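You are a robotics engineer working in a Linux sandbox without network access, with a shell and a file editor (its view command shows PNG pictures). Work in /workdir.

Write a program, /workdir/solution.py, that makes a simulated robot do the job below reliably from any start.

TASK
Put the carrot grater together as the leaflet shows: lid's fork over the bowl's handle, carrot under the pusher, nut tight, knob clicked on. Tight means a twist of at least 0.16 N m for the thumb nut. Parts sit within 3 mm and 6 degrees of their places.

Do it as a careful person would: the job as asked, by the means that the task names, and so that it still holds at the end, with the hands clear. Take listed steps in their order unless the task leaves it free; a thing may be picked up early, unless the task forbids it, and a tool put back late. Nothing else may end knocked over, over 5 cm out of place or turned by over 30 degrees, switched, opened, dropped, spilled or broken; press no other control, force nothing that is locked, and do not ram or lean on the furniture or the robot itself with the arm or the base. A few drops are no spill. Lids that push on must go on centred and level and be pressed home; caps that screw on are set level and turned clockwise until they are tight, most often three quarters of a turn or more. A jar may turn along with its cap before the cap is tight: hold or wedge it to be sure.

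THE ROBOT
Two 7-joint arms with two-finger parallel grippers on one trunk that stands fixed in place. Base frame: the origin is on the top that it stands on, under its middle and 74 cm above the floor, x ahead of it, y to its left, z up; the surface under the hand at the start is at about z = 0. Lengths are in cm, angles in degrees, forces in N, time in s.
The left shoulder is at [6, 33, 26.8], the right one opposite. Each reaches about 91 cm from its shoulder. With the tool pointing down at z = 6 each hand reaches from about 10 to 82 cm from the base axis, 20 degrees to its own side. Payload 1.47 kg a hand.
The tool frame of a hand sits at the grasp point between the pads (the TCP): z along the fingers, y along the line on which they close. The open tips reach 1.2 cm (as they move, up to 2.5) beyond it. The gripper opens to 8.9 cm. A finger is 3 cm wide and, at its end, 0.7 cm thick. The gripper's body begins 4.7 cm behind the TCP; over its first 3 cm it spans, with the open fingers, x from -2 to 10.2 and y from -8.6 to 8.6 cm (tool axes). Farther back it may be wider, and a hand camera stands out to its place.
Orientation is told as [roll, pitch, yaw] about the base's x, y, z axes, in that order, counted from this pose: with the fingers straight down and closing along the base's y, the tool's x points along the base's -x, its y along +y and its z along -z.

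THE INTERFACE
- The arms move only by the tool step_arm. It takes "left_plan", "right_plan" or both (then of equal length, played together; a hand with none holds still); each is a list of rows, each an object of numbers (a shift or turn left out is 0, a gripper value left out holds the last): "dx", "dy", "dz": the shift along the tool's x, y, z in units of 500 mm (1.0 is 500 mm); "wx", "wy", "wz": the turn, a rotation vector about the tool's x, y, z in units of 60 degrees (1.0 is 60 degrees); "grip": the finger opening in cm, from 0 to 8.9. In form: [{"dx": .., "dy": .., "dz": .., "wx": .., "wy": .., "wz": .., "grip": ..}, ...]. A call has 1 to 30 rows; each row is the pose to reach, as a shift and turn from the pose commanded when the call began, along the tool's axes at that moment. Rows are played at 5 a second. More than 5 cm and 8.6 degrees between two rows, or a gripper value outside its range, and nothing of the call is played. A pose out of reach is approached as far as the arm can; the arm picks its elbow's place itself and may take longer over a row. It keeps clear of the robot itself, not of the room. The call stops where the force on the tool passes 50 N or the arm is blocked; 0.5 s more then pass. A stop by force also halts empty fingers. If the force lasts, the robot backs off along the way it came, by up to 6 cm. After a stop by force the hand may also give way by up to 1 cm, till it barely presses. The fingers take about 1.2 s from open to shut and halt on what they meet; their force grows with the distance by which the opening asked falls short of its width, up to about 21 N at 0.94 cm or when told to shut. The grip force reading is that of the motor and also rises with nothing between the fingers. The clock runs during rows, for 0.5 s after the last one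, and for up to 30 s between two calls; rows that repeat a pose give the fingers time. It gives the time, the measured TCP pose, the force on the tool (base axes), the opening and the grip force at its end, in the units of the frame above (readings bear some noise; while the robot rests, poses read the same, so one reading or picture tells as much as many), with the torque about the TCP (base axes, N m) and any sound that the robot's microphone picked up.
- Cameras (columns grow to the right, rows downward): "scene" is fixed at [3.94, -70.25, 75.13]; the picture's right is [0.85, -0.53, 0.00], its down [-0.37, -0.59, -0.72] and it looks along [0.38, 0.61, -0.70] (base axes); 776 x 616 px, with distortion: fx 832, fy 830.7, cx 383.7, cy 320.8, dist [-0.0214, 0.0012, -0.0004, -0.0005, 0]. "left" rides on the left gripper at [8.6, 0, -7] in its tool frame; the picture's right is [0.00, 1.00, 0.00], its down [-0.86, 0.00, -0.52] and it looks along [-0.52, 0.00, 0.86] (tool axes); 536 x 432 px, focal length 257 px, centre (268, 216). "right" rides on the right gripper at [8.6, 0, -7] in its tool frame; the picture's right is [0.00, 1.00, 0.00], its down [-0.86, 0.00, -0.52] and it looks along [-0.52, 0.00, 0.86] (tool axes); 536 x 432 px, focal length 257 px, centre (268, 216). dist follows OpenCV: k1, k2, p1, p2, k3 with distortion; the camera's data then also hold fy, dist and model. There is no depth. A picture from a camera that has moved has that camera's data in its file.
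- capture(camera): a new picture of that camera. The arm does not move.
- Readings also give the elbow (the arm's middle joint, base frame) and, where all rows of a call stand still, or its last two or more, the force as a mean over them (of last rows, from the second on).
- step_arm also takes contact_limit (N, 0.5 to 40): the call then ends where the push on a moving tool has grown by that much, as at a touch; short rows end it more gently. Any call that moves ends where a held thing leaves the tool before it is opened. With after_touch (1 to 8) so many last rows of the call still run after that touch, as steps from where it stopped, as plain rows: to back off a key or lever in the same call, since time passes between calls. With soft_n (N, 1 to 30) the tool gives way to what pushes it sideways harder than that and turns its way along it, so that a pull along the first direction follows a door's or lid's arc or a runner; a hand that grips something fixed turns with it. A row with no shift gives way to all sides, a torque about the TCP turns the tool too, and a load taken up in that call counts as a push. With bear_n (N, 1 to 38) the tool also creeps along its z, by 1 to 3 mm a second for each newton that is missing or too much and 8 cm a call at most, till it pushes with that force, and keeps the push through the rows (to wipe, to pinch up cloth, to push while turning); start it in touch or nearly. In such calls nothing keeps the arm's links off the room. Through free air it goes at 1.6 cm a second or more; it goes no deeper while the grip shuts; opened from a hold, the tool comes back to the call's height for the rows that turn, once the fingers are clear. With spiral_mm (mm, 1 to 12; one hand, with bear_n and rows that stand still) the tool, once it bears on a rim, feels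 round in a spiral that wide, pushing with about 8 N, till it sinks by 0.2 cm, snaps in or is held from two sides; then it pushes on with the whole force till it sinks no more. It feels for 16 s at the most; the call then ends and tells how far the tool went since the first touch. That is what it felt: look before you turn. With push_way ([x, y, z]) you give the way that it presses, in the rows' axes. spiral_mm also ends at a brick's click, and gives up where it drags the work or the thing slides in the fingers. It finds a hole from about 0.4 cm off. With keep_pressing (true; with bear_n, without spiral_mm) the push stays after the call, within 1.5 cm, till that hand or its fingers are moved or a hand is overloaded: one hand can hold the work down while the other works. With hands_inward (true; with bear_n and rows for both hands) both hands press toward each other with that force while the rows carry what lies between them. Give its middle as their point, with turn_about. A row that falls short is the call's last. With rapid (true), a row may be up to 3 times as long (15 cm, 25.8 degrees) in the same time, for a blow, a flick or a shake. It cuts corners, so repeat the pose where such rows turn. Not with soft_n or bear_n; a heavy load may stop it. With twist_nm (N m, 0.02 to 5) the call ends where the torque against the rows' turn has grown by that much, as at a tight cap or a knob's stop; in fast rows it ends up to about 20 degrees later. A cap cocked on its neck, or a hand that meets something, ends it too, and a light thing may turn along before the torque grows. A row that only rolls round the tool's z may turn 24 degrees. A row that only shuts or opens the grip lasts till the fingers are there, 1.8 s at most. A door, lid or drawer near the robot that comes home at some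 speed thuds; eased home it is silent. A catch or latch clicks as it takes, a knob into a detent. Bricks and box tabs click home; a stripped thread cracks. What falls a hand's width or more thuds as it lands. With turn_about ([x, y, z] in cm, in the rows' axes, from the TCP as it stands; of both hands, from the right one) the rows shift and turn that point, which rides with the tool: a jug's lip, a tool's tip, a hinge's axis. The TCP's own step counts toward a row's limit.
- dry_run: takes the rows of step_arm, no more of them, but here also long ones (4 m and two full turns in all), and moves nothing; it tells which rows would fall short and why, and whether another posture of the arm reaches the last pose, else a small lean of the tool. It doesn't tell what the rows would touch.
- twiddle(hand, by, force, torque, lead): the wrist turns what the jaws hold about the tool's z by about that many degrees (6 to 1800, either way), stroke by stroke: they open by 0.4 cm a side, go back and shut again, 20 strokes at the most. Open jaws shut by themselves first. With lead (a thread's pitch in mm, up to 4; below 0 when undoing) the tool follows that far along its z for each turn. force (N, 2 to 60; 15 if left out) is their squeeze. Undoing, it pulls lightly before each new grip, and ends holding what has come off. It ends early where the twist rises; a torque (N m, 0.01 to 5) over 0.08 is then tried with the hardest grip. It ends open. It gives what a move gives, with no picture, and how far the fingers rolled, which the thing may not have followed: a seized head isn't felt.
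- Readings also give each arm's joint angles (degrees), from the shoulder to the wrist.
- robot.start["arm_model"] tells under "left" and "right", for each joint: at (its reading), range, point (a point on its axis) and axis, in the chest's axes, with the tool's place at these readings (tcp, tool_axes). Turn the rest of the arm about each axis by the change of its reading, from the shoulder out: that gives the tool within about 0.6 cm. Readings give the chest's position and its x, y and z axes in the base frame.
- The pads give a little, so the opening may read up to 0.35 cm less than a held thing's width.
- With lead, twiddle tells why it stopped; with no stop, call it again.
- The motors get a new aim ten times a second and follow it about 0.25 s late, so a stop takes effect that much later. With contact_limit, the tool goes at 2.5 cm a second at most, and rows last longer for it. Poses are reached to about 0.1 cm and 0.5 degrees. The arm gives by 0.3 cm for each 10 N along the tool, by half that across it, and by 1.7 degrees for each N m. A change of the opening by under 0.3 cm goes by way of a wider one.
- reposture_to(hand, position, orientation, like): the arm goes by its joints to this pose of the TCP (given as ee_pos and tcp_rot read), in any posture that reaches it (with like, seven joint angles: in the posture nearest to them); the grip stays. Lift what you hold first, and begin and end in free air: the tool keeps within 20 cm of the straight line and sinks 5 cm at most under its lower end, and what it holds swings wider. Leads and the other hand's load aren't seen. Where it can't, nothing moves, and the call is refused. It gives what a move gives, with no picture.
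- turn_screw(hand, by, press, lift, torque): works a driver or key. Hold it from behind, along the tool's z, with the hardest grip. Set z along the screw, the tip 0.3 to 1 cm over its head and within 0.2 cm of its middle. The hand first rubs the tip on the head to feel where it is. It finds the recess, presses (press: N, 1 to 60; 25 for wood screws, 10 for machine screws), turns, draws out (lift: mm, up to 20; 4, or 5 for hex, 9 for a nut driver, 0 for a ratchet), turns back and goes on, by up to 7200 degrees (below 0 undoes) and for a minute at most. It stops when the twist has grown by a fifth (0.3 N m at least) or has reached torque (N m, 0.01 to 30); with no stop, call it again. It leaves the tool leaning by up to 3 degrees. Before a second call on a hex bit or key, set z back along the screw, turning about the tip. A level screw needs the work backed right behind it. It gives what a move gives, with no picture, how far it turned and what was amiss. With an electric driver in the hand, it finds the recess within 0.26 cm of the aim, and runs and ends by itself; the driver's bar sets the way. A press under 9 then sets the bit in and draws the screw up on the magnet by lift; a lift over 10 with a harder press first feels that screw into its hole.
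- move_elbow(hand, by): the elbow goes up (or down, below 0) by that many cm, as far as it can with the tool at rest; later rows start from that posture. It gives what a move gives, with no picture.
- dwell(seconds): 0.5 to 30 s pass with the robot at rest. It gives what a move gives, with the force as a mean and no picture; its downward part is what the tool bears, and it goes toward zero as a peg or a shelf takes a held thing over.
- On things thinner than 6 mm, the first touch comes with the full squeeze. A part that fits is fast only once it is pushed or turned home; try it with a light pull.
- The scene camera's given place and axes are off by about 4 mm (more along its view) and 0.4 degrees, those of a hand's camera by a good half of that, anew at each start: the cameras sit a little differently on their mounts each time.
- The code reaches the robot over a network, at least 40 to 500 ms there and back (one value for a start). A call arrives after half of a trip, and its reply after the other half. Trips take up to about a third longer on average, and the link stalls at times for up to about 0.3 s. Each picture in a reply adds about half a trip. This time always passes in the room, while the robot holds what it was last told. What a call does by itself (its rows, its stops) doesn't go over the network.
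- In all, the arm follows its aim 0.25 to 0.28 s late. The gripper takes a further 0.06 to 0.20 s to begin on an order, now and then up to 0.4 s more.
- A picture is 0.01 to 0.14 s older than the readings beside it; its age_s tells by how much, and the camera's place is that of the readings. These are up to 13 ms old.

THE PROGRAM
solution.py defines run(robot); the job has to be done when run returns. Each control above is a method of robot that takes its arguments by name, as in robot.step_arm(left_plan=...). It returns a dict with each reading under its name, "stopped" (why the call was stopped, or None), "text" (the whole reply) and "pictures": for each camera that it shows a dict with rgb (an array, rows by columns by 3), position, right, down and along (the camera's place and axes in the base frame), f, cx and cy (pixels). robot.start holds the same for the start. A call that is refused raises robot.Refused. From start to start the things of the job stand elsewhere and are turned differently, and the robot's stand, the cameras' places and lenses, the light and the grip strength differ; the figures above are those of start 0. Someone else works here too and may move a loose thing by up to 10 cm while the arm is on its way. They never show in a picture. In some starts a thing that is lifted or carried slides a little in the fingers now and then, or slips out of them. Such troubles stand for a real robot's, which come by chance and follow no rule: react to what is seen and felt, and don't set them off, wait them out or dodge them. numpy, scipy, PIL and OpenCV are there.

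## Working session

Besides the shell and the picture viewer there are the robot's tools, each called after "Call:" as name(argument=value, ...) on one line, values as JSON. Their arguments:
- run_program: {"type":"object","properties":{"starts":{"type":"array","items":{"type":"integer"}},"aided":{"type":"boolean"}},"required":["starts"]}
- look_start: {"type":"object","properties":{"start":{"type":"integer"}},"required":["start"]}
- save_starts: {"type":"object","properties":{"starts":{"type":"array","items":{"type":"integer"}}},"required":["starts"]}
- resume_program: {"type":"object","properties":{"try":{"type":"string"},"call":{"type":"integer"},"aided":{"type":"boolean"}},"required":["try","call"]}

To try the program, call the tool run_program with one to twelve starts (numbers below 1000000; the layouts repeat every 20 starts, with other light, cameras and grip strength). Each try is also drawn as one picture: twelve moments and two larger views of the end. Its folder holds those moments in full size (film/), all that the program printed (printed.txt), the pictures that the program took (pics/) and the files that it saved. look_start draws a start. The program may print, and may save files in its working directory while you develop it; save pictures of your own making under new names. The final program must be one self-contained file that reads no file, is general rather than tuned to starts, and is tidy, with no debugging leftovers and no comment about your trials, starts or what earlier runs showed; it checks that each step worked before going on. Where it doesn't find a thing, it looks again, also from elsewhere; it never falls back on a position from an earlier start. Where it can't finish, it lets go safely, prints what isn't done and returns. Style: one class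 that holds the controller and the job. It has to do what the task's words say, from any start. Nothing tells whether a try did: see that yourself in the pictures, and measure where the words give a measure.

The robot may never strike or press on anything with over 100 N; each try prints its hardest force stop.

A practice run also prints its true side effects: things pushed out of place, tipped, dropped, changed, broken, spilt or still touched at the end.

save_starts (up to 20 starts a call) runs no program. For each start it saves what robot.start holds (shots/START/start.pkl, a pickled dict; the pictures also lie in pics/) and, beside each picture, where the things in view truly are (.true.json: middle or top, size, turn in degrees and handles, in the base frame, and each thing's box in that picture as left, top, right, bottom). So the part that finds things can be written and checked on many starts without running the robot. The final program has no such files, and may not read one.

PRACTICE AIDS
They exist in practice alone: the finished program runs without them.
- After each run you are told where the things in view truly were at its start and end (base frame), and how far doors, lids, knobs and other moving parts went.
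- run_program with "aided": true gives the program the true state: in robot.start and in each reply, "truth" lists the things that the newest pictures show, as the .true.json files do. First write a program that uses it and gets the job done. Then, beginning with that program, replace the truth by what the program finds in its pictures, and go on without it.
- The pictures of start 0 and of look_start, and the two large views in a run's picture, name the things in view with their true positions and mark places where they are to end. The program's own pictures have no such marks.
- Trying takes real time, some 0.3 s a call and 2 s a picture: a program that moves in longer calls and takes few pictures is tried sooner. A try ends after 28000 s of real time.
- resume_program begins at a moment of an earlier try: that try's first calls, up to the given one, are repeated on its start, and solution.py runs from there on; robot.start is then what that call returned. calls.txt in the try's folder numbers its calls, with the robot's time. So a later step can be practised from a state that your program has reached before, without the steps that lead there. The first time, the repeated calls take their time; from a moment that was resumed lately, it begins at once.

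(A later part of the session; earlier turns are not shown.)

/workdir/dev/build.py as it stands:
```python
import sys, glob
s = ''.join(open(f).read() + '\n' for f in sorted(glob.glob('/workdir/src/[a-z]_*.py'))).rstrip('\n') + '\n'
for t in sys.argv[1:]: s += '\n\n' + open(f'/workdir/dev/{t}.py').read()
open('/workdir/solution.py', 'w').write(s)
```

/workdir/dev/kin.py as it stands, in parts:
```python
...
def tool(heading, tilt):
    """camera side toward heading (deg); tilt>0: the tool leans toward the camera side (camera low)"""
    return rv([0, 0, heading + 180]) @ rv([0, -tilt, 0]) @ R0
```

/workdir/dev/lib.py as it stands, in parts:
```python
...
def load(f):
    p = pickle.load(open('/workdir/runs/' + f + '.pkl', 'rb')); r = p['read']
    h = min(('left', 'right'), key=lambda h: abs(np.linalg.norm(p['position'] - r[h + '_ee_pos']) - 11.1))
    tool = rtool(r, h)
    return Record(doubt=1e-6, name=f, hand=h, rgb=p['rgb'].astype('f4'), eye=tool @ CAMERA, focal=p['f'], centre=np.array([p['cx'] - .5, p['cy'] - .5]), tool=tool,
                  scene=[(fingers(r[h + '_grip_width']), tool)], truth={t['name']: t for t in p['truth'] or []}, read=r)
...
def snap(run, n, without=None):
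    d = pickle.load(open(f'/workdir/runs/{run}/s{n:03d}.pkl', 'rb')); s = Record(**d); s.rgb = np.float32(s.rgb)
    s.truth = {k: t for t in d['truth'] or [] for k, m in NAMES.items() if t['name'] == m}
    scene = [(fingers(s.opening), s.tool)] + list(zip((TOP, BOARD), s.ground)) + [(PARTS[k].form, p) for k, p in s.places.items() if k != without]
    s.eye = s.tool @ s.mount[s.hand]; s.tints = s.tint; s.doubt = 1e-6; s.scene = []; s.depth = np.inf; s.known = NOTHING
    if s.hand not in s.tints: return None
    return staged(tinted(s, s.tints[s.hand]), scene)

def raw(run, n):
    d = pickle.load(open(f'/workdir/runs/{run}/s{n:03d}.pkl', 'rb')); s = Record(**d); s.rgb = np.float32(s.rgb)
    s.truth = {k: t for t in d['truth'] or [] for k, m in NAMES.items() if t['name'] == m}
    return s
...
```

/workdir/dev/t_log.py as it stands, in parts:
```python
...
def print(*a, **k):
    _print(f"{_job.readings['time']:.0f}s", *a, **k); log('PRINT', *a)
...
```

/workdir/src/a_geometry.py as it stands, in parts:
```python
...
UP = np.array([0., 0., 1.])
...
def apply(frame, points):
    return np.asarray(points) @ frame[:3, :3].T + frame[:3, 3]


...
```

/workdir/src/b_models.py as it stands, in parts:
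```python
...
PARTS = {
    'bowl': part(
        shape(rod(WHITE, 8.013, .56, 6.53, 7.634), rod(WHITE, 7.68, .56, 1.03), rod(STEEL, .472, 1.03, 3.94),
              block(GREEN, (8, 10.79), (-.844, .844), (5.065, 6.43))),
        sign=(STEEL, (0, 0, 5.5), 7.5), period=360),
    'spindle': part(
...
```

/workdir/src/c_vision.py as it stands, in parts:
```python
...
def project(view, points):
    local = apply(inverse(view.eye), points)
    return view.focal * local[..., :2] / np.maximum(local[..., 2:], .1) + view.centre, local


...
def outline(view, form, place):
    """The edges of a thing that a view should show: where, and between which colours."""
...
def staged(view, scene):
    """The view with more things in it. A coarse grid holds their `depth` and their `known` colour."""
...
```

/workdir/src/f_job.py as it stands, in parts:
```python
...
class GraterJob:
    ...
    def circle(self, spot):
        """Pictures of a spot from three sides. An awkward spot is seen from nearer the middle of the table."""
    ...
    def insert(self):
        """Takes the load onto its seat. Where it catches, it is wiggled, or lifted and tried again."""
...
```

View /workdir/runs/045_start2018/film.png

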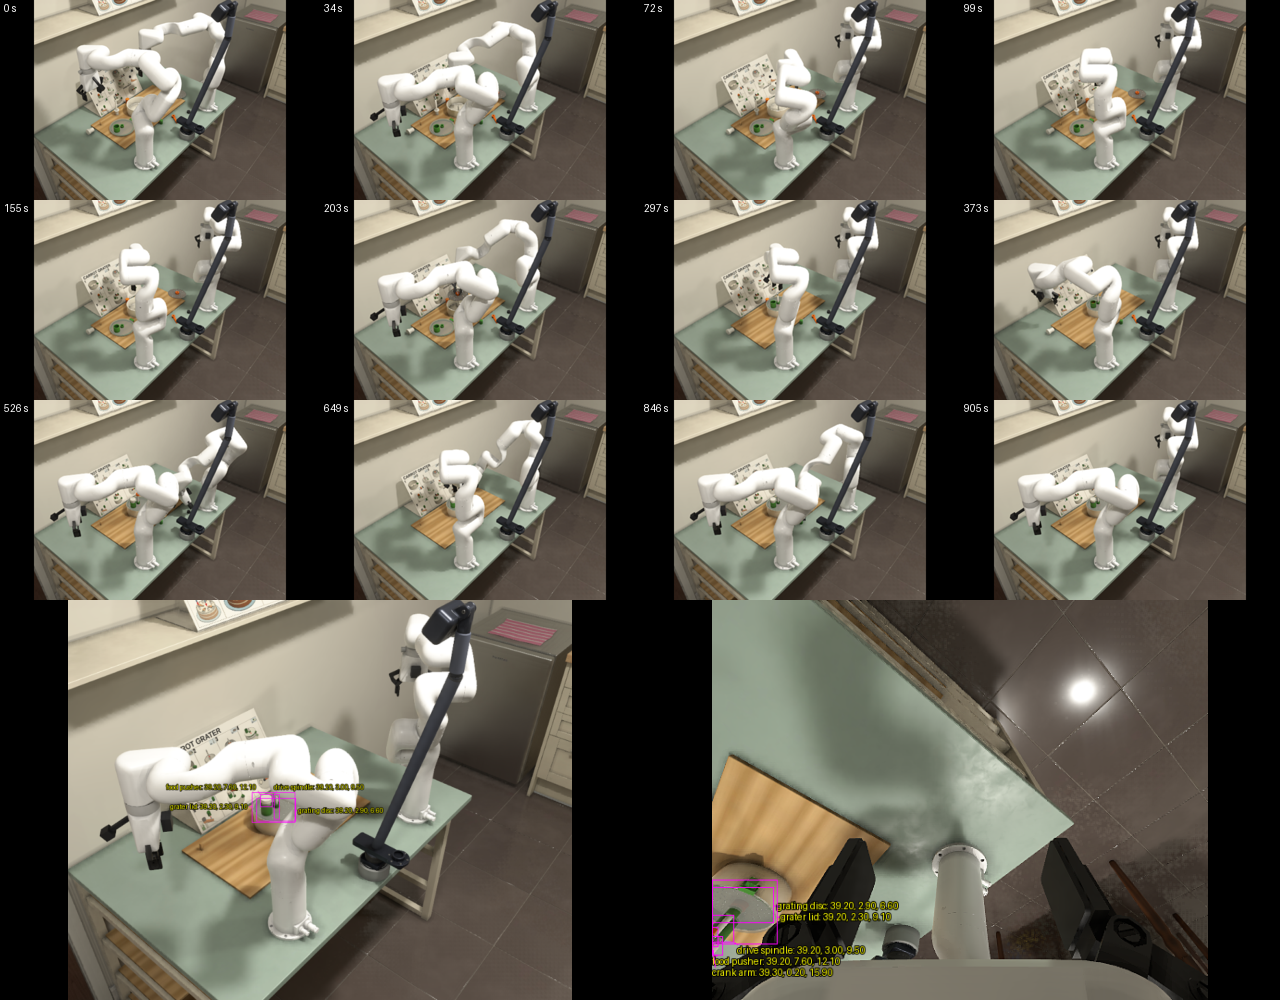

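```bash
cd /workdir; ls runs/045_start2014 runs/045_start2014/film; ls runs/045_start2014/pics | wc -l; ls runs/045_start2003/pics | tail -30 | tr '\n' ' '; sed -n 1,5p runs/045_start2014/calls.txt; cat runs/045_start2014/printed.txt
```

```text
runs/045_start2014:
calls.txt
film
film.png
pics
printed.txt
solution.py

runs/045_start2014/film:
00_0s.png
01_50s.png
02_110s.png
03_175s.png
04_246s.png
05_400s.png
06_566s.png
07_866s.png
08_1020s.png
09_1197s.png
10_1477s.png
11_1701s.png
394
330_right.json 330_right.png 333_right.json 333_right.png 335_right.json 335_right.png 337_right.json 337_right.png 339_right.json 339_right.png 341_right.json 341_right.png 344_right.json 344_right.png 346_right.json 346_right.png 348_right.json 348_right.png 351_right.json 351_right.png 353_right.json 353_right.png 355_right.json 355_right.png 357_right.json 357_right.png 359_right.json 359_right.png 362_right.json 362_right.png 1 2.3 s step_arm
2 7.0 s step_arm
3 8.1 s move_elbow
4 10.4 s step_arm
5 17.2 s step_arm
Trouble: the nut did not go in.
Trouble: the nut did not go in.
Trouble: the nut is not where it was.
Trouble: the nut did not go in.
Trouble: the nut did not go in.
Trouble: the nut did not go in.
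Trouble: the nut does not sit in its place.
Trouble: no grasp takes the nut to its place.
Not done: put the nut in, tighten the nut, put the knob in, point the crank along the handle.
```

```bash
cd /workdir && cat dev/mont.py; cat > dev/pm.py <<'EOF'
import sys,glob,cv2,numpy as np,os
run=sys.argv[1]; F=sorted(glob.glob(f'/workdir/runs/{run}/pics/*.png'))
idx=[int(a) for a in sys.argv[2:]]
ims=[]
for i in idx:
    im=cv2.imread(F[i]); im=cv2.resize(im,(536,432)); cv2.putText(im,f'{i%len(F)} {os.path.basename(F[i])}',(5,20),0,.6,(255,0,255),2); ims.append(im)
while len(ims)%3: ims.append(ims[0]*0)
cv2.imwrite('/tmp/o.png',np.vstack([np.hstack(ims[i:i+3]) for i in range(0,len(ims),3)])); print(len(F))
EOF
python3 dev/pm.py 045_start2018 -3 -2 -1; cp /tmp/o.png /tmp/o1.png; python3 dev/pm.py 045_start2003 -3 -2 -1; python3 -c "
import cv2,numpy as np
cv2.imwrite('/tmp/o.png',np.vstack([cv2.imread('/tmp/o1.png'),cv2.imread('/tmp/o.png')]))"; ls runs/045_start2014/pics/*.png | xargs -n1 basename | sed 's/.png//;s/_right/r/;s/_left/l/' | awk '{printf "%d:%s ", NR-1,$0}'; cat runs/045_start2003/pics/362_right.json | tr -d ' \n'
```

```text
import cv2,numpy as np,sys
def mont(files,out,cols=3,scale=1.0,crop=None):
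    L=[]
    for f in files:
        im=cv2.imread(f) if isinstance(f,str) else f
        if crop: im=im[crop[1]:crop[3],crop[0]:crop[2]]
        im=cv2.resize(im,None,fx=scale,fy=scale,interpolation=cv2.INTER_CUBIC)
        if isinstance(f,str): cv2.putText(im,f.split('/')[-1][:-4],(4,14),0,.5,(0,255,255),1)
        L.append(im)
    h=max(i.shape[0] for i in L); w=max(i.shape[1] for i in L)
    L=[cv2.copyMakeBorder(i,0,h-i.shape[0],0,w-i.shape[1],0) for i in L]
    while len(L)%cols: L.append(np.zeros_like(L[0]))
    cv2.imwrite(out,np.vstack([np.hstack(L[i:i+cols]) for i in range(0,len(L),cols)]))
if __name__=='__main__':
    d,cols,scale,crop=sys.argv[1],int(sys.argv[2]),float(sys.argv[3]),sys.argv[4]
    mont([f'{d}/{n}.png' for n in sys.argv[5:]],'/workdir/dev/t1.png',cols,scale,None if crop=='-' else [int(v) for v in crop.split(',')])
89
92
0:000l 1:000r 2:000_scene 3:009r 4:011r 5:014r 6:016r 7:019r 8:022r 9:025r 10:028r 11:035l 12:037l 13:040l 14:042l 15:046l 16:049l 17:052l 18:055l 19:060l 20:066l 21:069l 22:073l 23:082l 24:084l 25:087l 26:097r 27:101r 28:105r 29:109r 30:120r 31:122r 32:124r 33:133l 34:138l 35:141l 36:145l 37:155l 38:158l 39:160l 40:168r 41:172r 42:175r 43:189l 44:193l 45:196l 46:201l 47:208l 48:211l 49:213l 50:217l 51:221l 52:224l 53:227l 54:234l 55:236l 56:238l 57:250l 58:254l 59:258l 60:261l 61:271l 62:273l 63:275l 64:281r 65:286r 66:289r 67:292r 68:296r 69:301r 70:305r 71:309r 72:313r 73:317r 74:321r 75:326r 76:330r 77:334r 78:338r 79:342r 80:347r 81:351r 82:355r 83:368r 84:370r 85:372r 86:376r 87:380r 88:383r 89:387r 90:391r 91:395r 92:399r 93:403r 94:407r 95:411r 96:416r 97:420r 98:424r 99:428r 100:432r 101:436r 102:440r 103:445r 104:449r 105:461r 106:463r 107:466r 108:470r 109:473r 110:476r 111:479r 112:483r 113:487r 114:490r 115:494r 116:498r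 117:502r 118:506r 119:510r 120:514r 121:518r 122:522r 123:527r 124:531r 125:535r 126:539r 127:543r 128:547r 129:551r 130:555r 131:568r 132:570r 133:572r 134:576r 135:580r 136:583r 137:587r 138:591r 139:595r 140:599r 141:603r 142:607r 143:611r 144:615r 145:619r 146:624r 147:628r 148:632r 149:636r 150:640r 151:644r 152:648r 153:661r 154:663r 155:665r 156:669r 157:673r 158:676r 159:679r 160:683r 161:687r 162:691r 163:695r 164:700r 165:704r 166:708r 167:712r 168:716r 169:720r 170:724r 171:728r 172:732r 173:736r 174:740r 175:753r 176:755r 177:757r 178:761r 179:765r 180:768r 181:771r 182:775r 183:780r 184:784r 185:788r 186:792r 187:796r 188:800r 189:804r 190:811r 191:813r 192:815r 193:817r 194:819r 195:822r 196:829l {"position":[10.44,3.95,32.65],"right":[0.649,0.7609,0.0018],"down":[0.7306,-0.6238,0.2778],"along":[0.2125,-0.179,-0.9606],"f":257.3,"cx":268.0,"cy":216.0,"age_s":0.083}
```

View /tmp/o.png

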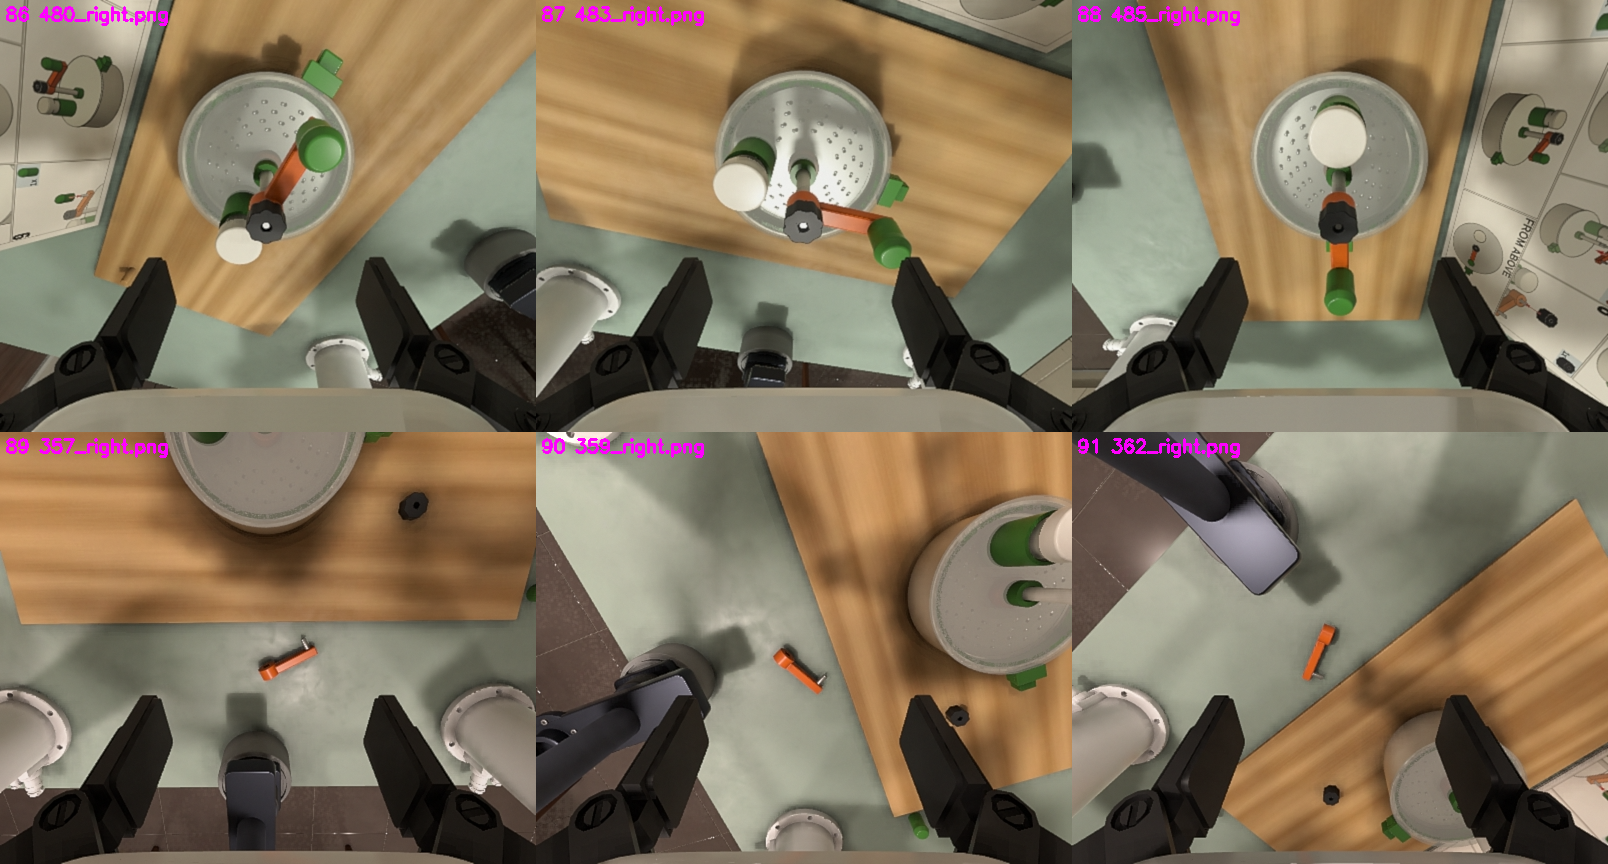

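```bash
cd /workdir && python3 dev/pm.py 045_start2014 60 61 62 63 65 66 67 68 69; sed -n 240,330p runs/045_start2014/calls.txt | tr '\n' ';' | sed 's/step_arm/sa/g;s/ s / /g'
```

```text
197
240 628.8 capture;241 629.8 dry_run;242 631.0 sa;243 634.4 sa;244 634.8 capture;245 636.6 sa;246 639.5 sa;247 639.8 capture;248 647.0 sa;249 649.9 sa;250 650.2 capture;251 651.9 sa;252 655.4 sa;253 656.8 sa;254 657.1 capture;255 658.8 sa;256 661.9 sa;257 663.4 sa;258 663.7 capture;259 665.4 sa;260 669.0 sa;261 670.5 sa;262 670.8 capture;263 672.4 sa;264 676.0 sa;265 677.4 sa;266 677.9 capture;267 679.5 sa;268 682.9 sa;269 684.4 sa;270 684.7 capture;271 686.4 sa;272 689.1 sa;273 690.6 sa;274 690.9 capture;275 692.6 sa;276 696.2 sa;277 697.6 sa;278 698.0 capture;279 699.6 sa;280 703.1 sa;281 704.6 sa;282 704.9 capture;283 706.5 sa;284 710.0 sa;285 711.5 sa;286 711.9 capture;287 713.4 sa;288 717.0 sa;289 718.4 sa;290 718.7 capture;291 720.2 sa;292 723.1 sa;293 724.5 sa;294 724.8 capture;295 726.4 sa;296 729.4 sa;297 730.8 sa;298 731.2 capture;299 733.0 sa;300 736.0 sa;301 737.4 sa;302 737.7 capture;303 739.3 sa;304 743.0 sa;305 744.4 sa;306 744.7 capture;307 746.2 sa;308 748.9 sa;309 750.3 sa;310 750.6 capture;311 752.2 sa;312 755.5 sa;313 757.0 sa;314 758.2 sa;315 765.1 sa;316 768.0 sa;317 772.1 sa;318 773.5 sa;319 776.6 sa;320 781.0 sa;321 782.9 sa;322 783.2 capture;323 787.8 sa;324 788.1 capture;325 792.7 sa;326 793.1 capture;327 795.3 dry_run;328 797.0 sa;329 803.5 sa;330 803.8 capture;
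```

View /tmp/o.png

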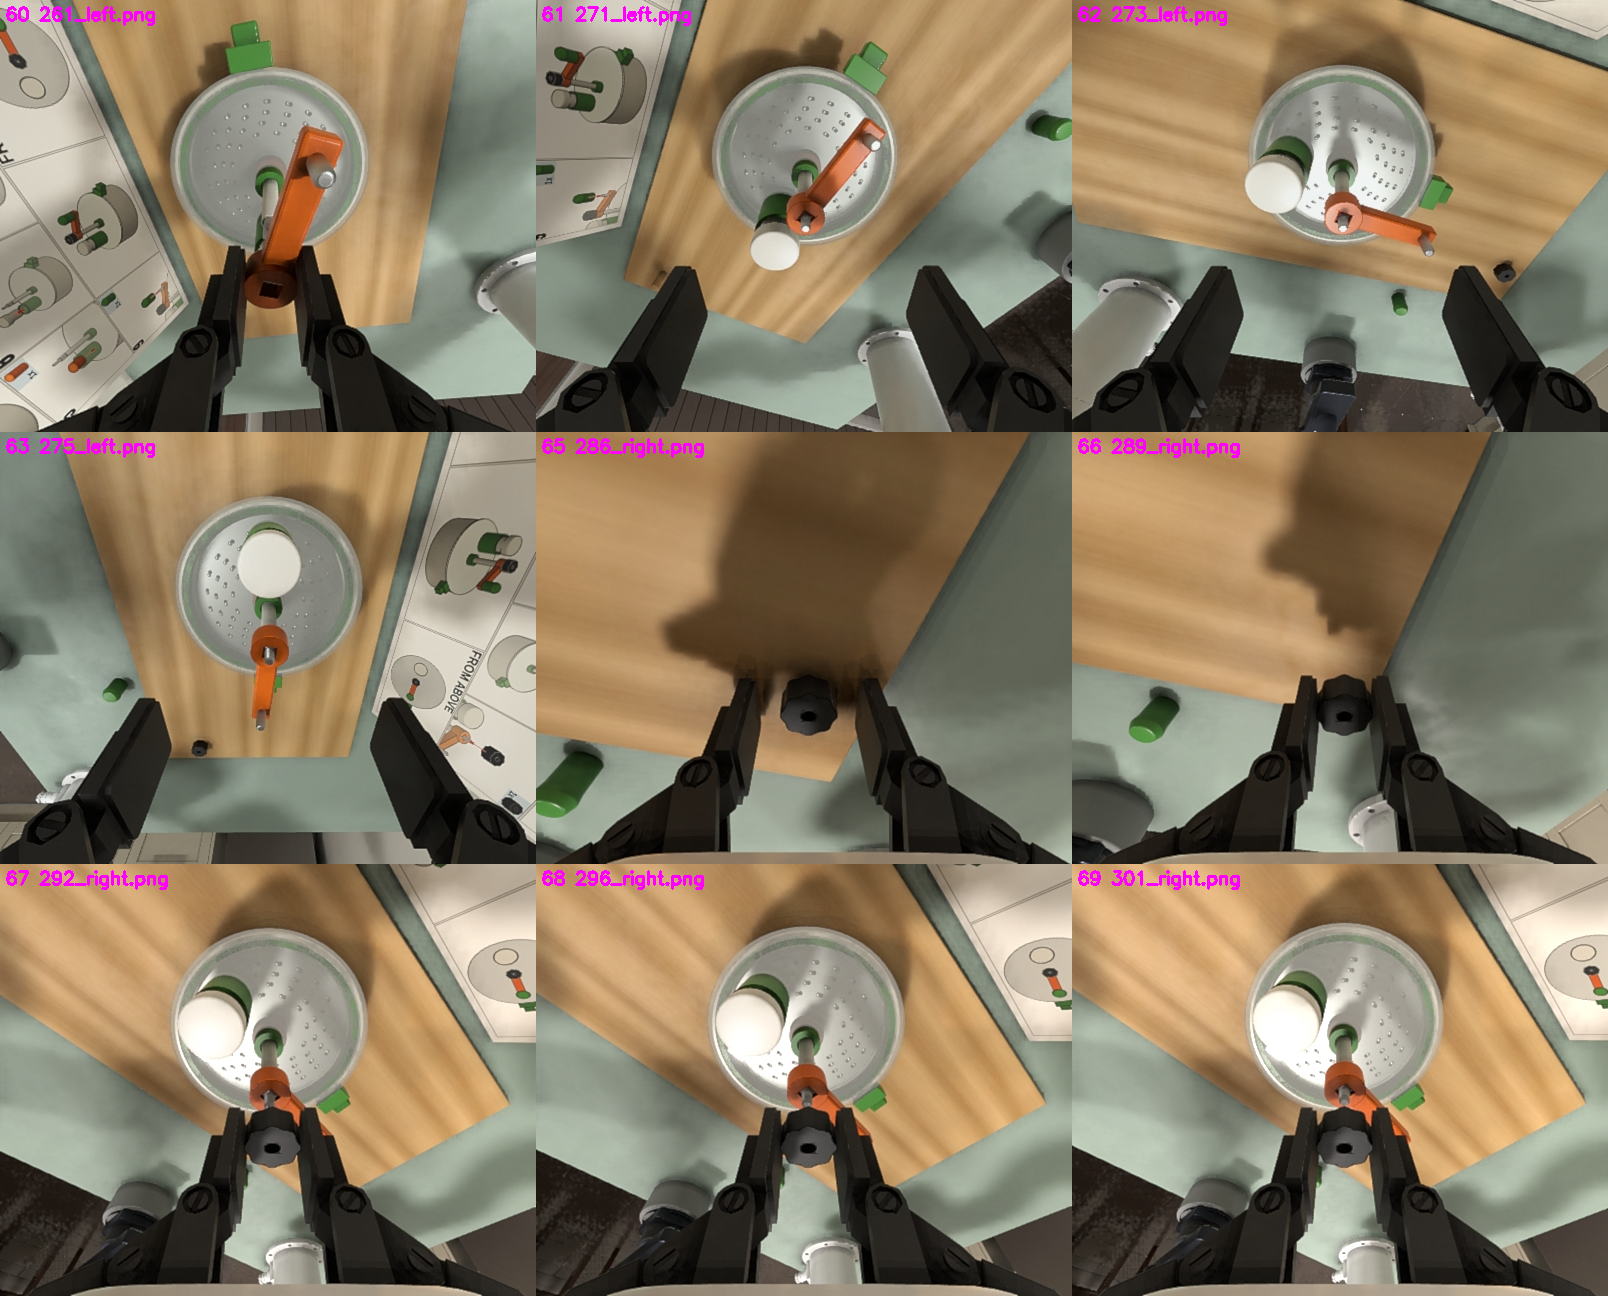

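```bash
cd /workdir && python3 dev/build.py t_log
```

```text
(no output)
```

Call:
run_program(starts=[2014,2003], aided=true)

```text
start 2014: the program ran to its end; ended at 1356 s after 528 calls; force stops 0; side effects: none; picture: runs/046_start2014/film.png
truly, at the start (base frame, cm): drive spindle middle [55.6, 38.3, 7.7], turned 167.0 degrees; grating disc middle [42.0, -25.9, 1.5], turned 48.0 degrees; grater lid middle [28.2, 34.0, 3.7], turned 132.0 degrees; carrot piece middle [17.4, 2.7, 1.3], turned 93.0 degrees; food pusher middle [47.6, 21.4, 3.2], turned 104.0 degrees; crank arm middle [24.1, -12.7, 2.3], turned -17.0 degrees; thumb nut middle [27.9, -19.5, 1.7], turned 106.0 degrees; crank knob middle [17.6, -7.3, 1.5], turned 149.0 degrees; grater bowl middle [39.2, 6.6, 4.3], turned -90.0 degrees; leaflet middle [64.9, 8.3, 13.3], turned -90.0 degrees; grater board middle [37.2, 8.0, 1.9], turned -90.0 degrees
truly, at the end (base frame, cm): drive spindle middle [39.2, 8.0, 9.5], turned 175.0 degrees; grating disc middle [39.2, 8.0, 6.6], turned 174.0 degrees; grater lid middle [39.2, 7.3, 9.1], turned -90.0 degrees; food pusher middle [39.2, 12.6, 12.1], turned 101.0 degrees; crank arm middle [39.0, 5.2, 15.8], turned -95.0 degrees; thumb nut middle [7.1, -2.7, 0.7], turned -121.0 degrees; crank knob middle [17.6, -7.3, 1.5], turned 149.0 degrees
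772s Trouble: the nut did not go in.
947s Trouble: the nut did not go in.
1051s Trouble: the nut does not sit in its place.
1066s Trouble: no grasp takes the nut to its place.
1149s Trouble: no grasp takes the nut to its place.
1212s Trouble: no grasp takes the nut to its place.
1272s Trouble: no grasp takes the nut to its place.
1334s Trouble: no grasp takes the nut to its place.
1334s Not done: put the nut in, tighten the nut, put the knob in, point the crank along the handle.
touches {'spindle': 1, 'disc': 2, 'lid': 1, 'carrot': 1, 'pusher': 1, 'crank': 1, 'nut': 36} real 2263

start 2003: the program ran to its end; ended at 1024 s after 440 calls; force stops 0; side effects: none; picture: runs/046_start2003/film.png
truly, at the start (base frame, cm): drive spindle middle [51.4, 31.1, 7.7], turned -13.0 degrees; grating disc middle [44.2, -30.2, 1.8], turned -18.0 degrees; grater lid middle [29.2, 21.6, 3.7], turned -107.0 degrees; carrot piece middle [17.4, -30.2, 1.3], turned 100.0 degrees; food pusher middle [55.6, 24.6, 2.2], turned -179.0 degrees; crank arm middle [15.3, -12.0, 1.3], turned -23.0 degrees; thumb nut middle [33.8, -17.8, 1.7], turned 154.0 degrees; crank knob middle [24.4, -35.3, 1.5], turned -168.0 degrees; grater bowl middle [39.2, -3.4, 4.3], turned -90.0 degrees; grater board middle [37.2, -2.0, 1.9], turned -90.0 degrees; leaflet middle [64.2, -2.0, 13.3], turned -90.0 degrees
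truly, at the end (base frame, cm): drive spindle middle [39.2, -2.0, 9.5], turned -6.0 degrees; grating disc middle [39.2, -2.0, 6.6], turned 85.0 degrees; grater lid middle [39.2, -2.7, 9.1], turned -90.0 degrees; food pusher middle [39.1, 2.6, 12.1], turned 146.0 degrees; crank arm middle [39.2, -4.8, 15.9], turned -90.0 degrees; thumb nut middle [39.2, -2.0, 16.7], turned 73.0 degrees; crank knob middle [39.2, -7.8, 17.2], turned -26.0 degrees
557s Trouble: the crank slipped out of the fingers.
1024s The grater is put together.
touches {'spindle': 1, 'disc': 2, 'lid': 1, 'carrot': 1, 'crank': 1, 'nut': 1, 'knob': 1} real 1836
```

```bash
cd /workdir; grep -n "calibrate" runs/046_start2014/log.txt | cut -c1-150; awk '/> install nut/{f=1} f' runs/046_start2014/log.txt | head -75 | cut -c1-210 | sed "s/{'contact_limit': /{/;s/  */ /g"
```

```text
11:  55.6  calibrate right <4> = None [ 0.14 -0.21  0.08 -0.02 -0.25  0.12] [39.19  7.99  0.96] y-89.9 l0.0
20: 110.6  calibrate left <4> = None [-0.16 -0.03  0.38  0.12  0.24  0.19] [39.16  8.01  0.98] y-90.0 l0.0
 623.3 > install nut
 623.3 > pick nut
 632.6 plan nut = plan(right [ 27.84 -19.53 3.71] h14 t-0 -> [39.28 8.01 19.31] h45 t-0 spare 2.2 cost 1.0) 
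 640.1 #63 right [ 27.74 -19.62 8.66] h13 t0 TRUE [27.9, -19.5, 1.7] y106.0 t0
 640.1 settle rec [ 27.84 -19.53 0.98] y13.6 l0.0 <1> = fit([ 27.93 -19.48 0.97] y13.1 l0.0 s0.68 e156 sc1.01) 
 640.1 plan nut = plan(right [ 27.93 -19.48 3.7 ] h13 t-0 -> [39.28 8.01 19.31] h45 t-0 spare 2.2 cost 0.1) 
 646.4 #64 right [ 27.9 -19.51 3.63] h13 t0 TRUE [27.9, -19.5, 1.7] y106.0 t0
 648.5 set_grip right 0 = None 2.58 F 23.7
 651.4 #65 right [ 27.95 -19.62 8.66] h13 t0 TRUE [27.9, -19.6, 6.7] y106.0 t0
 651.4 fit_held rec rec [0.07 0. 2.66] h1 t1 <1> 1.40 = fit([ 0.05 -0.03 2.66] y148.7 l179.2 s0.59 e200) moved [-0.02 -0.03 0. 0.2 0.12 -0.53]
 651.4 > insert 
 661.7 #66 right [39.23 7.96 21.28] h45 t1 TRUE [39.2, 7.9, 19.4] y138.0 t1
 661.7 fit_held rec rec [ 0.05 -0.03 2.66] h0 t1 <1> 1.40 = fit([ 0.04 -0.04 2.67] y132.0 l179.4 s0.61 e191) moved [-0.01 -0.01 0.01 0.01 -0.25 -0.5 ]
 661.7 refit spindle <1> <1> = True fit([39.24 8.06 1.78] y158.2 l0.7 s0.66 e42)
 667.0 play right <21> = False {2.5} at [39.15 7.88 19.83] h45 t1 off [-0.03 0.02 -0.84] F [0.2, -0.4, 0.5] T [-0.01, -0.01, 0.02] g 2.58 stopped in row 13 (right hand): touch; the co H [ 
 668.4 #67 right [39.12 7.87 21.34] h45 t1 TRUE [39.1, 7.8, 19.4] y138.0 t1
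 668.4 fit_held rec rec [ 0.04 -0.04 2.67] h-0 t1 <1> 1.40 = fit([ 0.03 -0.04 2.68] y101.1 l179.6 s0.61 e191) moved [-0.01 -0. 0.01 0.03 -0.2 -0.48]
 668.4 refit spindle <1> <1> = True fit([39.24 8.06 1.78] y158.3 l1.3 s0.63 e35)
 674.0 play right <21> = False {2.5} at [39.08 7.78 19.81] h45 t0 off [-0.03 -0.02 -0.81] F [-0.2, 0.2, 0.5] T [0.01, 0.01, 0.0] g 2.58 stopped in row 14 (right hand): touch; the co H [0.04
 675.4 #68 right [39. 7.77 21.38] h45 t0 TRUE [39.0, 7.7, 19.5] y138.0 t0
 675.4 fit_held rec rec [ 0.03 -0.04 2.68] h-1 t0 <1> 1.40 = fit([ 0.02 -0.04 2.68] y84.4 l179.7 s0.63 e191) moved [-0.01 0. 0.01 -0.02 -0.1 -0.44]
 675.4 refit spindle <1> <1> = True fit([39.24 8.05 1.78] y158.2 l1.6 s0.49 e43)
 680.3 play right <18> = False {2.5} at [38.89 7.6 19.81] h45 t0 off [ 0. 0.04 -0.81] F [0.4, -0.7, 1.3] T [-0.01, -0.01, -0.02] g 2.58 stopped in row 11 (right hand): touch; the co H [
 681.8 #69 right [38.88 7.61 21.18] h45 t0 TRUE [38.9, 7.6, 19.3] y138.0 t0
 681.8 fit_held rec rec [ 0.02 -0.04 2.68] h-1 t0 <1> 1.40 = fit([ 0.01 -0.04 2.69] y78.2 l179.8 s0.63 e191) moved [-0.01 0.01 0. -0.07 -0.08 -0.25]
 681.8 refit spindle <1> <1> = True fit([39.25 8.05 1.78] y158.4 l1.4 s0.49 e43)
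 687.1 play right <19> = False {2.5} at [39.06 7.66 19.83] h47 t0 off [-0.02 0.08 -0.82] F [0.8, -0.5, 0.4] T [-0.01, 0.0, 0.02] g 2.58 stopped in row 13 (right hand): touch; the co H [ 0.
 688.6 #70 right [39.02 7.6 21.33] h47 t0 TRUE [39.0, 7.6, 19.4] y140.0 t0
 688.6 fit_held rec rec [ 0.01 -0.04 2.69] h-1 t0 <1> 1.40 = fit([ 0. -0.04 2.69] y95.5 l179.9 s0.66 e191) moved [-0.01 -0. 0. -0.1 -0.06 -0.41]
 688.6 refit spindle <1> <1> = True fit([39.25 8.05 1.78] y158.4 l1.4 s0.49 e43)
 693.8 play right <20> = False {2.5} at [39.18 7.82 19.83] h45 t0 off [-0.03 -0.01 -0.82] F [-0.1, 1.0, 1.3] T [-0.02, -0.01, -0.05] g 2.58 stopped in row 12 (right hand): touch; the co H [
 695.2 #71 right [39.18 7.83 21.31] h45 t0 TRUE [39.2, 7.8, 19.4] y138.0 t0
 695.2 fit_held rec rec [ 0. -0.04 2.69] h-2 t0 <1> 1.09 = fit([-0. -0.04 2.7 ] y81.4 l179.9 s0.68 e191) moved [-0. 0. 0. -0.03 -0.04 -0.29]
 695.2 refit spindle <1> <1> = True fit([39.25 8.05 1.78] y158.2 l1.2 s0.67 e37)
 700.9 play right <20> = False {2.5} at [38.98 7.78 19.81] h44 t0 off [ 0.09 0.03 -0.79] F [-0.6, 0.1, 0.3] T [0.01, -0.02, 0.02] g 2.58 stopped in row 14 (right hand): touch; the co H [-0
 702.3 #72 right [38.93 7.81 21.3 ] h44 t0 TRUE [38.9, 7.8, 19.4] y137.0 t0
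 702.3 fit_held rec rec [-0. -0.04 2.7 ] h-2 t0 <1> 1.09 = fit([-0.01 -0.04 2.7 ] y-42.7 l179.9 s0.64 e191) moved [-0. -0. 0. 0.02 -0.06 -0.33]
 702.3 refit spindle <1> <1> = True fit([39.25 8.05 1.78] y158.2 l1.8 s0.58 e38)
 707.7 play right <20> = False {2.5} at [38.85 7.83 19.81] h45 t0 off [ 0.02 -0.06 -0.79] F [-0.4, 1.3, 1.1] T [0.03, 0.02, 0.01] g 2.58 stopped in row 14 (right hand): touch; the co H [-0.
 709.1 #73 right [38.81 7.67 21.3 ] h45 t0 TRUE [38.8, 7.7, 19.4] y138.0 t0
 709.1 fit_held rec rec [-0.01 -0.04 2.7 ] h-2 t-0 <1> 1.09 = fit([-0.01 -0.04 2.71] y-96.7 l179.9 s0.64 e191) moved [-0.01 0. 0. 0.01 -0.06 -0.25]
 709.1 refit spindle <1> <1> = True fit([39.25 8.04 1.78] y158.6 l2.8 s0.49 e37)
 714.6 play right <20> = False {2.5} at [38.89 7.35 19.81] h45 t-0 off [ 0.04 0.03 -0.8 ] F [0.3, 0.6, 0.0] T [0.0, 0.0, -0.01] g 2.58 stopped in row 13 (right hand): touch; the co H [ 0.0
 716.0 #74 right [38.9 7.36 21.37] h45 t-0 TRUE [38.9, 7.3, 19.4] y138.0 t0
 716.0 fit_held rec rec [-0.01 -0.04 2.71] h-3 t-0 <1> 1.09 = fit([-0.02 -0.03 2.71] y-81.9 l179.9 s0.67 e197) moved [-0. 0.01 0. 0.04 -0.01 -0.11]
 716.0 refit spindle <1> <1> = True fit([39.25 8.04 1.78] y158.3 l3.3 s0.50 e31)
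 721.4 play right <21> = False {2.5} at [38.6 7.11 19.8 ] h45 t-0 off [-0.04 0.12 -0.79] F [0.8, 0.4, 1.7] T [0.03, 0.04, -0.03] g 2.58 stopped in row 13 (right hand): touch; the co H [-0
 722.9 #75 right [38.53 7.22 21.27] h45 t0 TRUE [38.5, 7.2, 19.4] y138.0 t0
 722.9 fit_held rec rec [-0.02 -0.03 2.71] h-3 t-0 <1> 1.09 = fit([-0.02 -0.03 2.71] y-59.8 l179.8 s0.67 e197) moved [-0. -0. 0. 0.05 0. -0.08]
 722.9 refit spindle <1> <1> = True fit([39.26 8.04 1.78] y158.0 l3.3 s0.37 e36)
 728.5 play right <20> = False {2.5} at [38.73 7.39 19.82] h48 t0 off [ 0. 0.01 -0.81] F [-0.4, 0.5, 1.1] T [-0.02, -0.01, -0.02] g 2.58 stopped in row 14 (right hand): touch; the co H [
 730.0 #76 right [38.63 7.42 21.31] h48 t0 TRUE [38.6, 7.4, 19.4] y141.0 t0
 730.0 fit_held rec rec [-0.02 -0.03 2.71] h-3 t-0 <1> 1.09 = fit([-0.02 -0.03 2.72] y-47.6 l179.8 s0.67 e197) moved [-0. 0. 0. 0. 0.02 -0.05]
 730.0 refit spindle <1> <1> = True fit([39.26 8.04 1.78] y158.3 l3.7 s0.42 e29)
 735.5 play right <20> = False {2.5} at [38.82 7.5 19.81] h45 t0 off [ 0.01 -0. -0.8 ] F [0.6, 0.2, 0.6] T [-0.04, 0.01, 0.03] g 2.58 stopped in row 13 (right hand): touch; the co H [0.1
 736.9 #77 right [38.76 7.39 21.38] h45 t0 TRUE [38.8, 7.4, 19.4] y138.0 t0
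 736.9 fit_held rec rec [-0.02 -0.03 2.72] h-3 t-0 <1> 1.09 = fit([-0.02 -0.03 2.72] y-56.1 l179.8 s0.67 e197) moved [-0. -0. 0. -0. -0.01 -0.19]
 736.9 refit spindle <1> <1> = True fit([39.26 8.04 1.78] y157.3 l3.6 s0.41 e29)
 742.5 play right <21> = False {2.5} at [38.57 7.37 19.8 ] h42 t-0 off [ 0.06 0.03 -0.79] F [0.9, 0.5, 0.4] T [-0.02, -0.02, 0.0] g 2.58 stopped in row 14 (right hand): touch; the co H [-0
 744.0 #78 right [38.54 7.35 21.38] h42 t0 TRUE [38.5, 7.3, 19.4] y135.0 t0
 744.0 fit_held rec rec [-0.02 -0.03 2.72] h-3 t-0 <1> 1.09 = fit([-0.03 -0.03 2.72] y-56.1 l179.9 s0.66 e197) moved [-0. 0. 0.01 -0.04 0.02 0.04]
 744.0 refit spindle <1> <1> = True fit([39.26 8.04 1.78] y157.2 l4.3 s0.38 e24)
 749.8 play right <21> = False {2.5} at [38.43 7.45 19.81] h46 t-0 off [ 0.03 -0.04 -0.79] F [0.4, -0.2, -0.2] T [0.01, -0.02, 0.01] g 2.58 stopped in row 15 (right hand): touch; the co H [
 751.3 #79 right [38.35 7.4 21.27] h46 t-0 TRUE [38.4, 7.4, 19.4] y140.0 t0
 751.3 fit_held rec rec [-0.03 -0.03 2.72] h-3 t-0 <1> 1.09 = fit([-0.03 -0.03 2.72] y-62.6 l179.9 s0.68 e197) moved [-0. 0. -0. -0.02 0. 0.14]
 751.3 refit spindle <1> <1> = True fit([39.26 8.04 1.78] y157.3 l3.7 s0.33 e34)
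 756.6 play right <20> = False {2.5} at [38.73 7.36 19.8 ] h44 t-0 off [ 0.07 0.05 -0.78] F [-0.1, 0.4, 0.5] T [0.01, 0.0, -0.01] g 2.58 stopped in row 12 (right hand): touch; the co H [ 0
 758.0 #80 right [38.72 7.41 21.32] h44 t-0 TRUE [38.7, 7.4, 19.4] y137.0 t0
 758.0 fit_held rec rec [-0.03 -0.03 2.72] h-3 t-0 <1> 1.09 = fit([-0.03 -0.03 2.72] y-52.3 l179.8 s0.66 e197) moved [ 0. -0. 0. 0.03 -0. -0.11]
 758.0 refit spindle <1> <1> = True fit([39.26 8.04 1.78] y157.5 l3.4 s0.49 e29)
 763.7 play right <20> = False {2.5} at [38.59 7.25 19.81] h44 t-0 off [ 0.08 0. -0.79] F [0.0, -0.2, 0.5] T [0.03, 0.01, -0.01] g 2.58 stopped in row 14 (right hand): touch; the co H [-
 765.2 #81 right [38.55 7.2 21.36] h44 t-0 TRUE [38.6, 7.2, 19.4] y137.0 t0
 765.2 fit_held rec rec [-0.03 -0.03 2.72] h-3 t-0 <1> 1.09 = fit([-0.03 -0.03 2.72] y-58.7 l179.8 s0.68 e197) moved [-0. 0. 0. 0.01 -0.01 0.09]
 765.2 refit spindle <1> <1> = True fit([39.26 8.04 1.78] y157.4 l3.3 s0.37 e36)
 770.8 play right <21> = False {2.5} at [38.64 7.57 19.82] h46 t-0 off [ 0.04 0.02 -0.8 ] F [-0.3, -0.1, 0.6] T [-0.03, 0.0, 0.02] g 2.58 stopped in row 14 (right hand): touch; the co H [-
```

```bash
cd /workdir && export OMP_NUM_THREADS=1 OPENBLAS_NUM_THREADS=1; grep "refit spindle\|> install\|swing" runs/046_start2014/log.txt | head -22 | cut -c1-130| sed "s/  */ /g"; cat > /tmp/t6.py <<'EOF'
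import sys; sys.path.insert(0,'/workdir/dev')
from lib import *
run='046_start2014'; ims=[]
for n in (60,61,62,66,67,68):
    v=snap(run,n,'spindle'); nx=raw(run,n+1 if n>62 else 63); p=nx.places['spindle']
    if v.load: v=staged(v,[(PARTS[v.load[0]].form,v.tool@v.load[1])])
    print(n,v.truth.get('spindle'),v.truth.get('crank',{}).get('tilt'))
    c=project(v,apply(p,12.5*UP)[None])[0][0].astype(int); r=32; sc=6
    im=cv2.resize(v.rgb[c[1]-r:c[1]+r,c[0]-22:c[0]+22,::-1].clip(0,255).astype('u1'),None,fx=sc,fy=sc,interpolation=cv2.INTER_CUBIC); im2=im.copy()
    for q in outline(v,PARTS['spindle'].form,p).pixels: cv2.circle(im2,tuple(np.round(((q-c+(22,r)+.5)*sc-.5)*16).astype(int)),20,(255,0,255),-1,cv2.LINE_AA,4)
    ims.append(np.vstack([im,im2]))
cv2.imwrite('/tmp/o.png',np.hstack(ims))
EOF
python3 /tmp/t6.py
```

```text
 110.6 > install spindle
 185.3 > install disc
 230.4 refit spindle <1> <1> = True fit([39.19 8.03 1.78] y-17.6 l0.2 s0.66 e307)
 248.3 refit spindle <1> <1> = True fit([39.19 8. 1.78] y-15.2 l0.9 s0.62 e318)
 280.8 refit spindle <3> = True fit([39.19 7.98 1.78] y-15.0 l0.2 s0.62 e362)
 280.8 > install lid
 329.1 refit spindle <1> <1> = True fit([39.19 7.98 1.78] y-15.0 l0.3 s0.65 e8)
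 368.6 refit spindle <3> = True fit([39.16 8.04 1.78] y70.9 l0.4 s0.60 e350)
 368.6 > install carrot
 496.7 refit spindle <3> = True fit([39.21 8.04 1.78] y75.7 l0.3 s0.62 e356)
 496.7 > install pusher
 547.1 refit spindle <3> = True fit([39.21 8.06 1.78] y74.0 l0.6 s0.62 e352)
 547.1 > install crank
 592.7 refit spindle <1> <1> = True fit([39.21 8.06 1.78] y74.0 l0.6 s0.00 e0)
 605.8 swing_crank left <1> = None 
 623.3 refit spindle <3> = True fit([39.24 8.06 1.78] y158.3 l0.3 s0.57 e121)
 623.3 > install nut
 661.7 refit spindle <1> <1> = True fit([39.24 8.06 1.78] y158.2 l0.7 s0.66 e42)
 668.4 refit spindle <1> <1> = True fit([39.24 8.06 1.78] y158.3 l1.3 s0.63 e35)
 675.4 refit spindle <1> <1> = True fit([39.24 8.05 1.78] y158.2 l1.6 s0.49 e43)
 681.8 refit spindle <1> <1> = True fit([39.25 8.05 1.78] y158.4 l1.4 s0.49 e43)
 688.6 refit spindle <1> <1> = True fit([39.25 8.05 1.78] y158.4 l1.4 s0.49 e43)
60 {'name': 'drive spindle', 'centre': [39.2, 8.0, 9.5], 'size': [3.6, 3.6, 15.4], 'yaw': 175.0, 'tilt': 0, 'foot_top_z': [1.8, 17.2]} 3
61 {'name': 'drive spindle', 'centre': [39.2, 8.0, 9.5], 'size': [3.6, 3.6, 15.4], 'yaw': 175.0, 'tilt': 0, 'foot_top_z': [1.8, 17.2]} 3
62 {'name': 'drive spindle', 'centre': [39.2, 8.0, 9.5], 'size': [3.6, 3.6, 15.4], 'yaw': 175.0, 'tilt': 0, 'foot_top_z': [1.8, 17.2]} 3
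66 {'name': 'drive spindle', 'centre': [39.2, 8.0, 9.5], 'size': [3.6, 3.6, 15.4], 'yaw': 175.0, 'tilt': 0, 'foot_top_z': [1.8, 17.2]} 3
67 {'name': 'drive spindle', 'centre': [39.2, 8.0, 9.5], 'size': [3.6, 3.6, 15.4], 'yaw': 174.0, 'tilt': 0, 'foot_top_z': [1.8, 17.2]} 3
68 {'name': 'drive spindle', 'centre': [39.2, 8.0, 9.5], 'size': [3.6, 3.6, 15.4], 'yaw': 174.0, 'tilt': 0, 'foot_top_z': [1.8, 17.2]} 4
```

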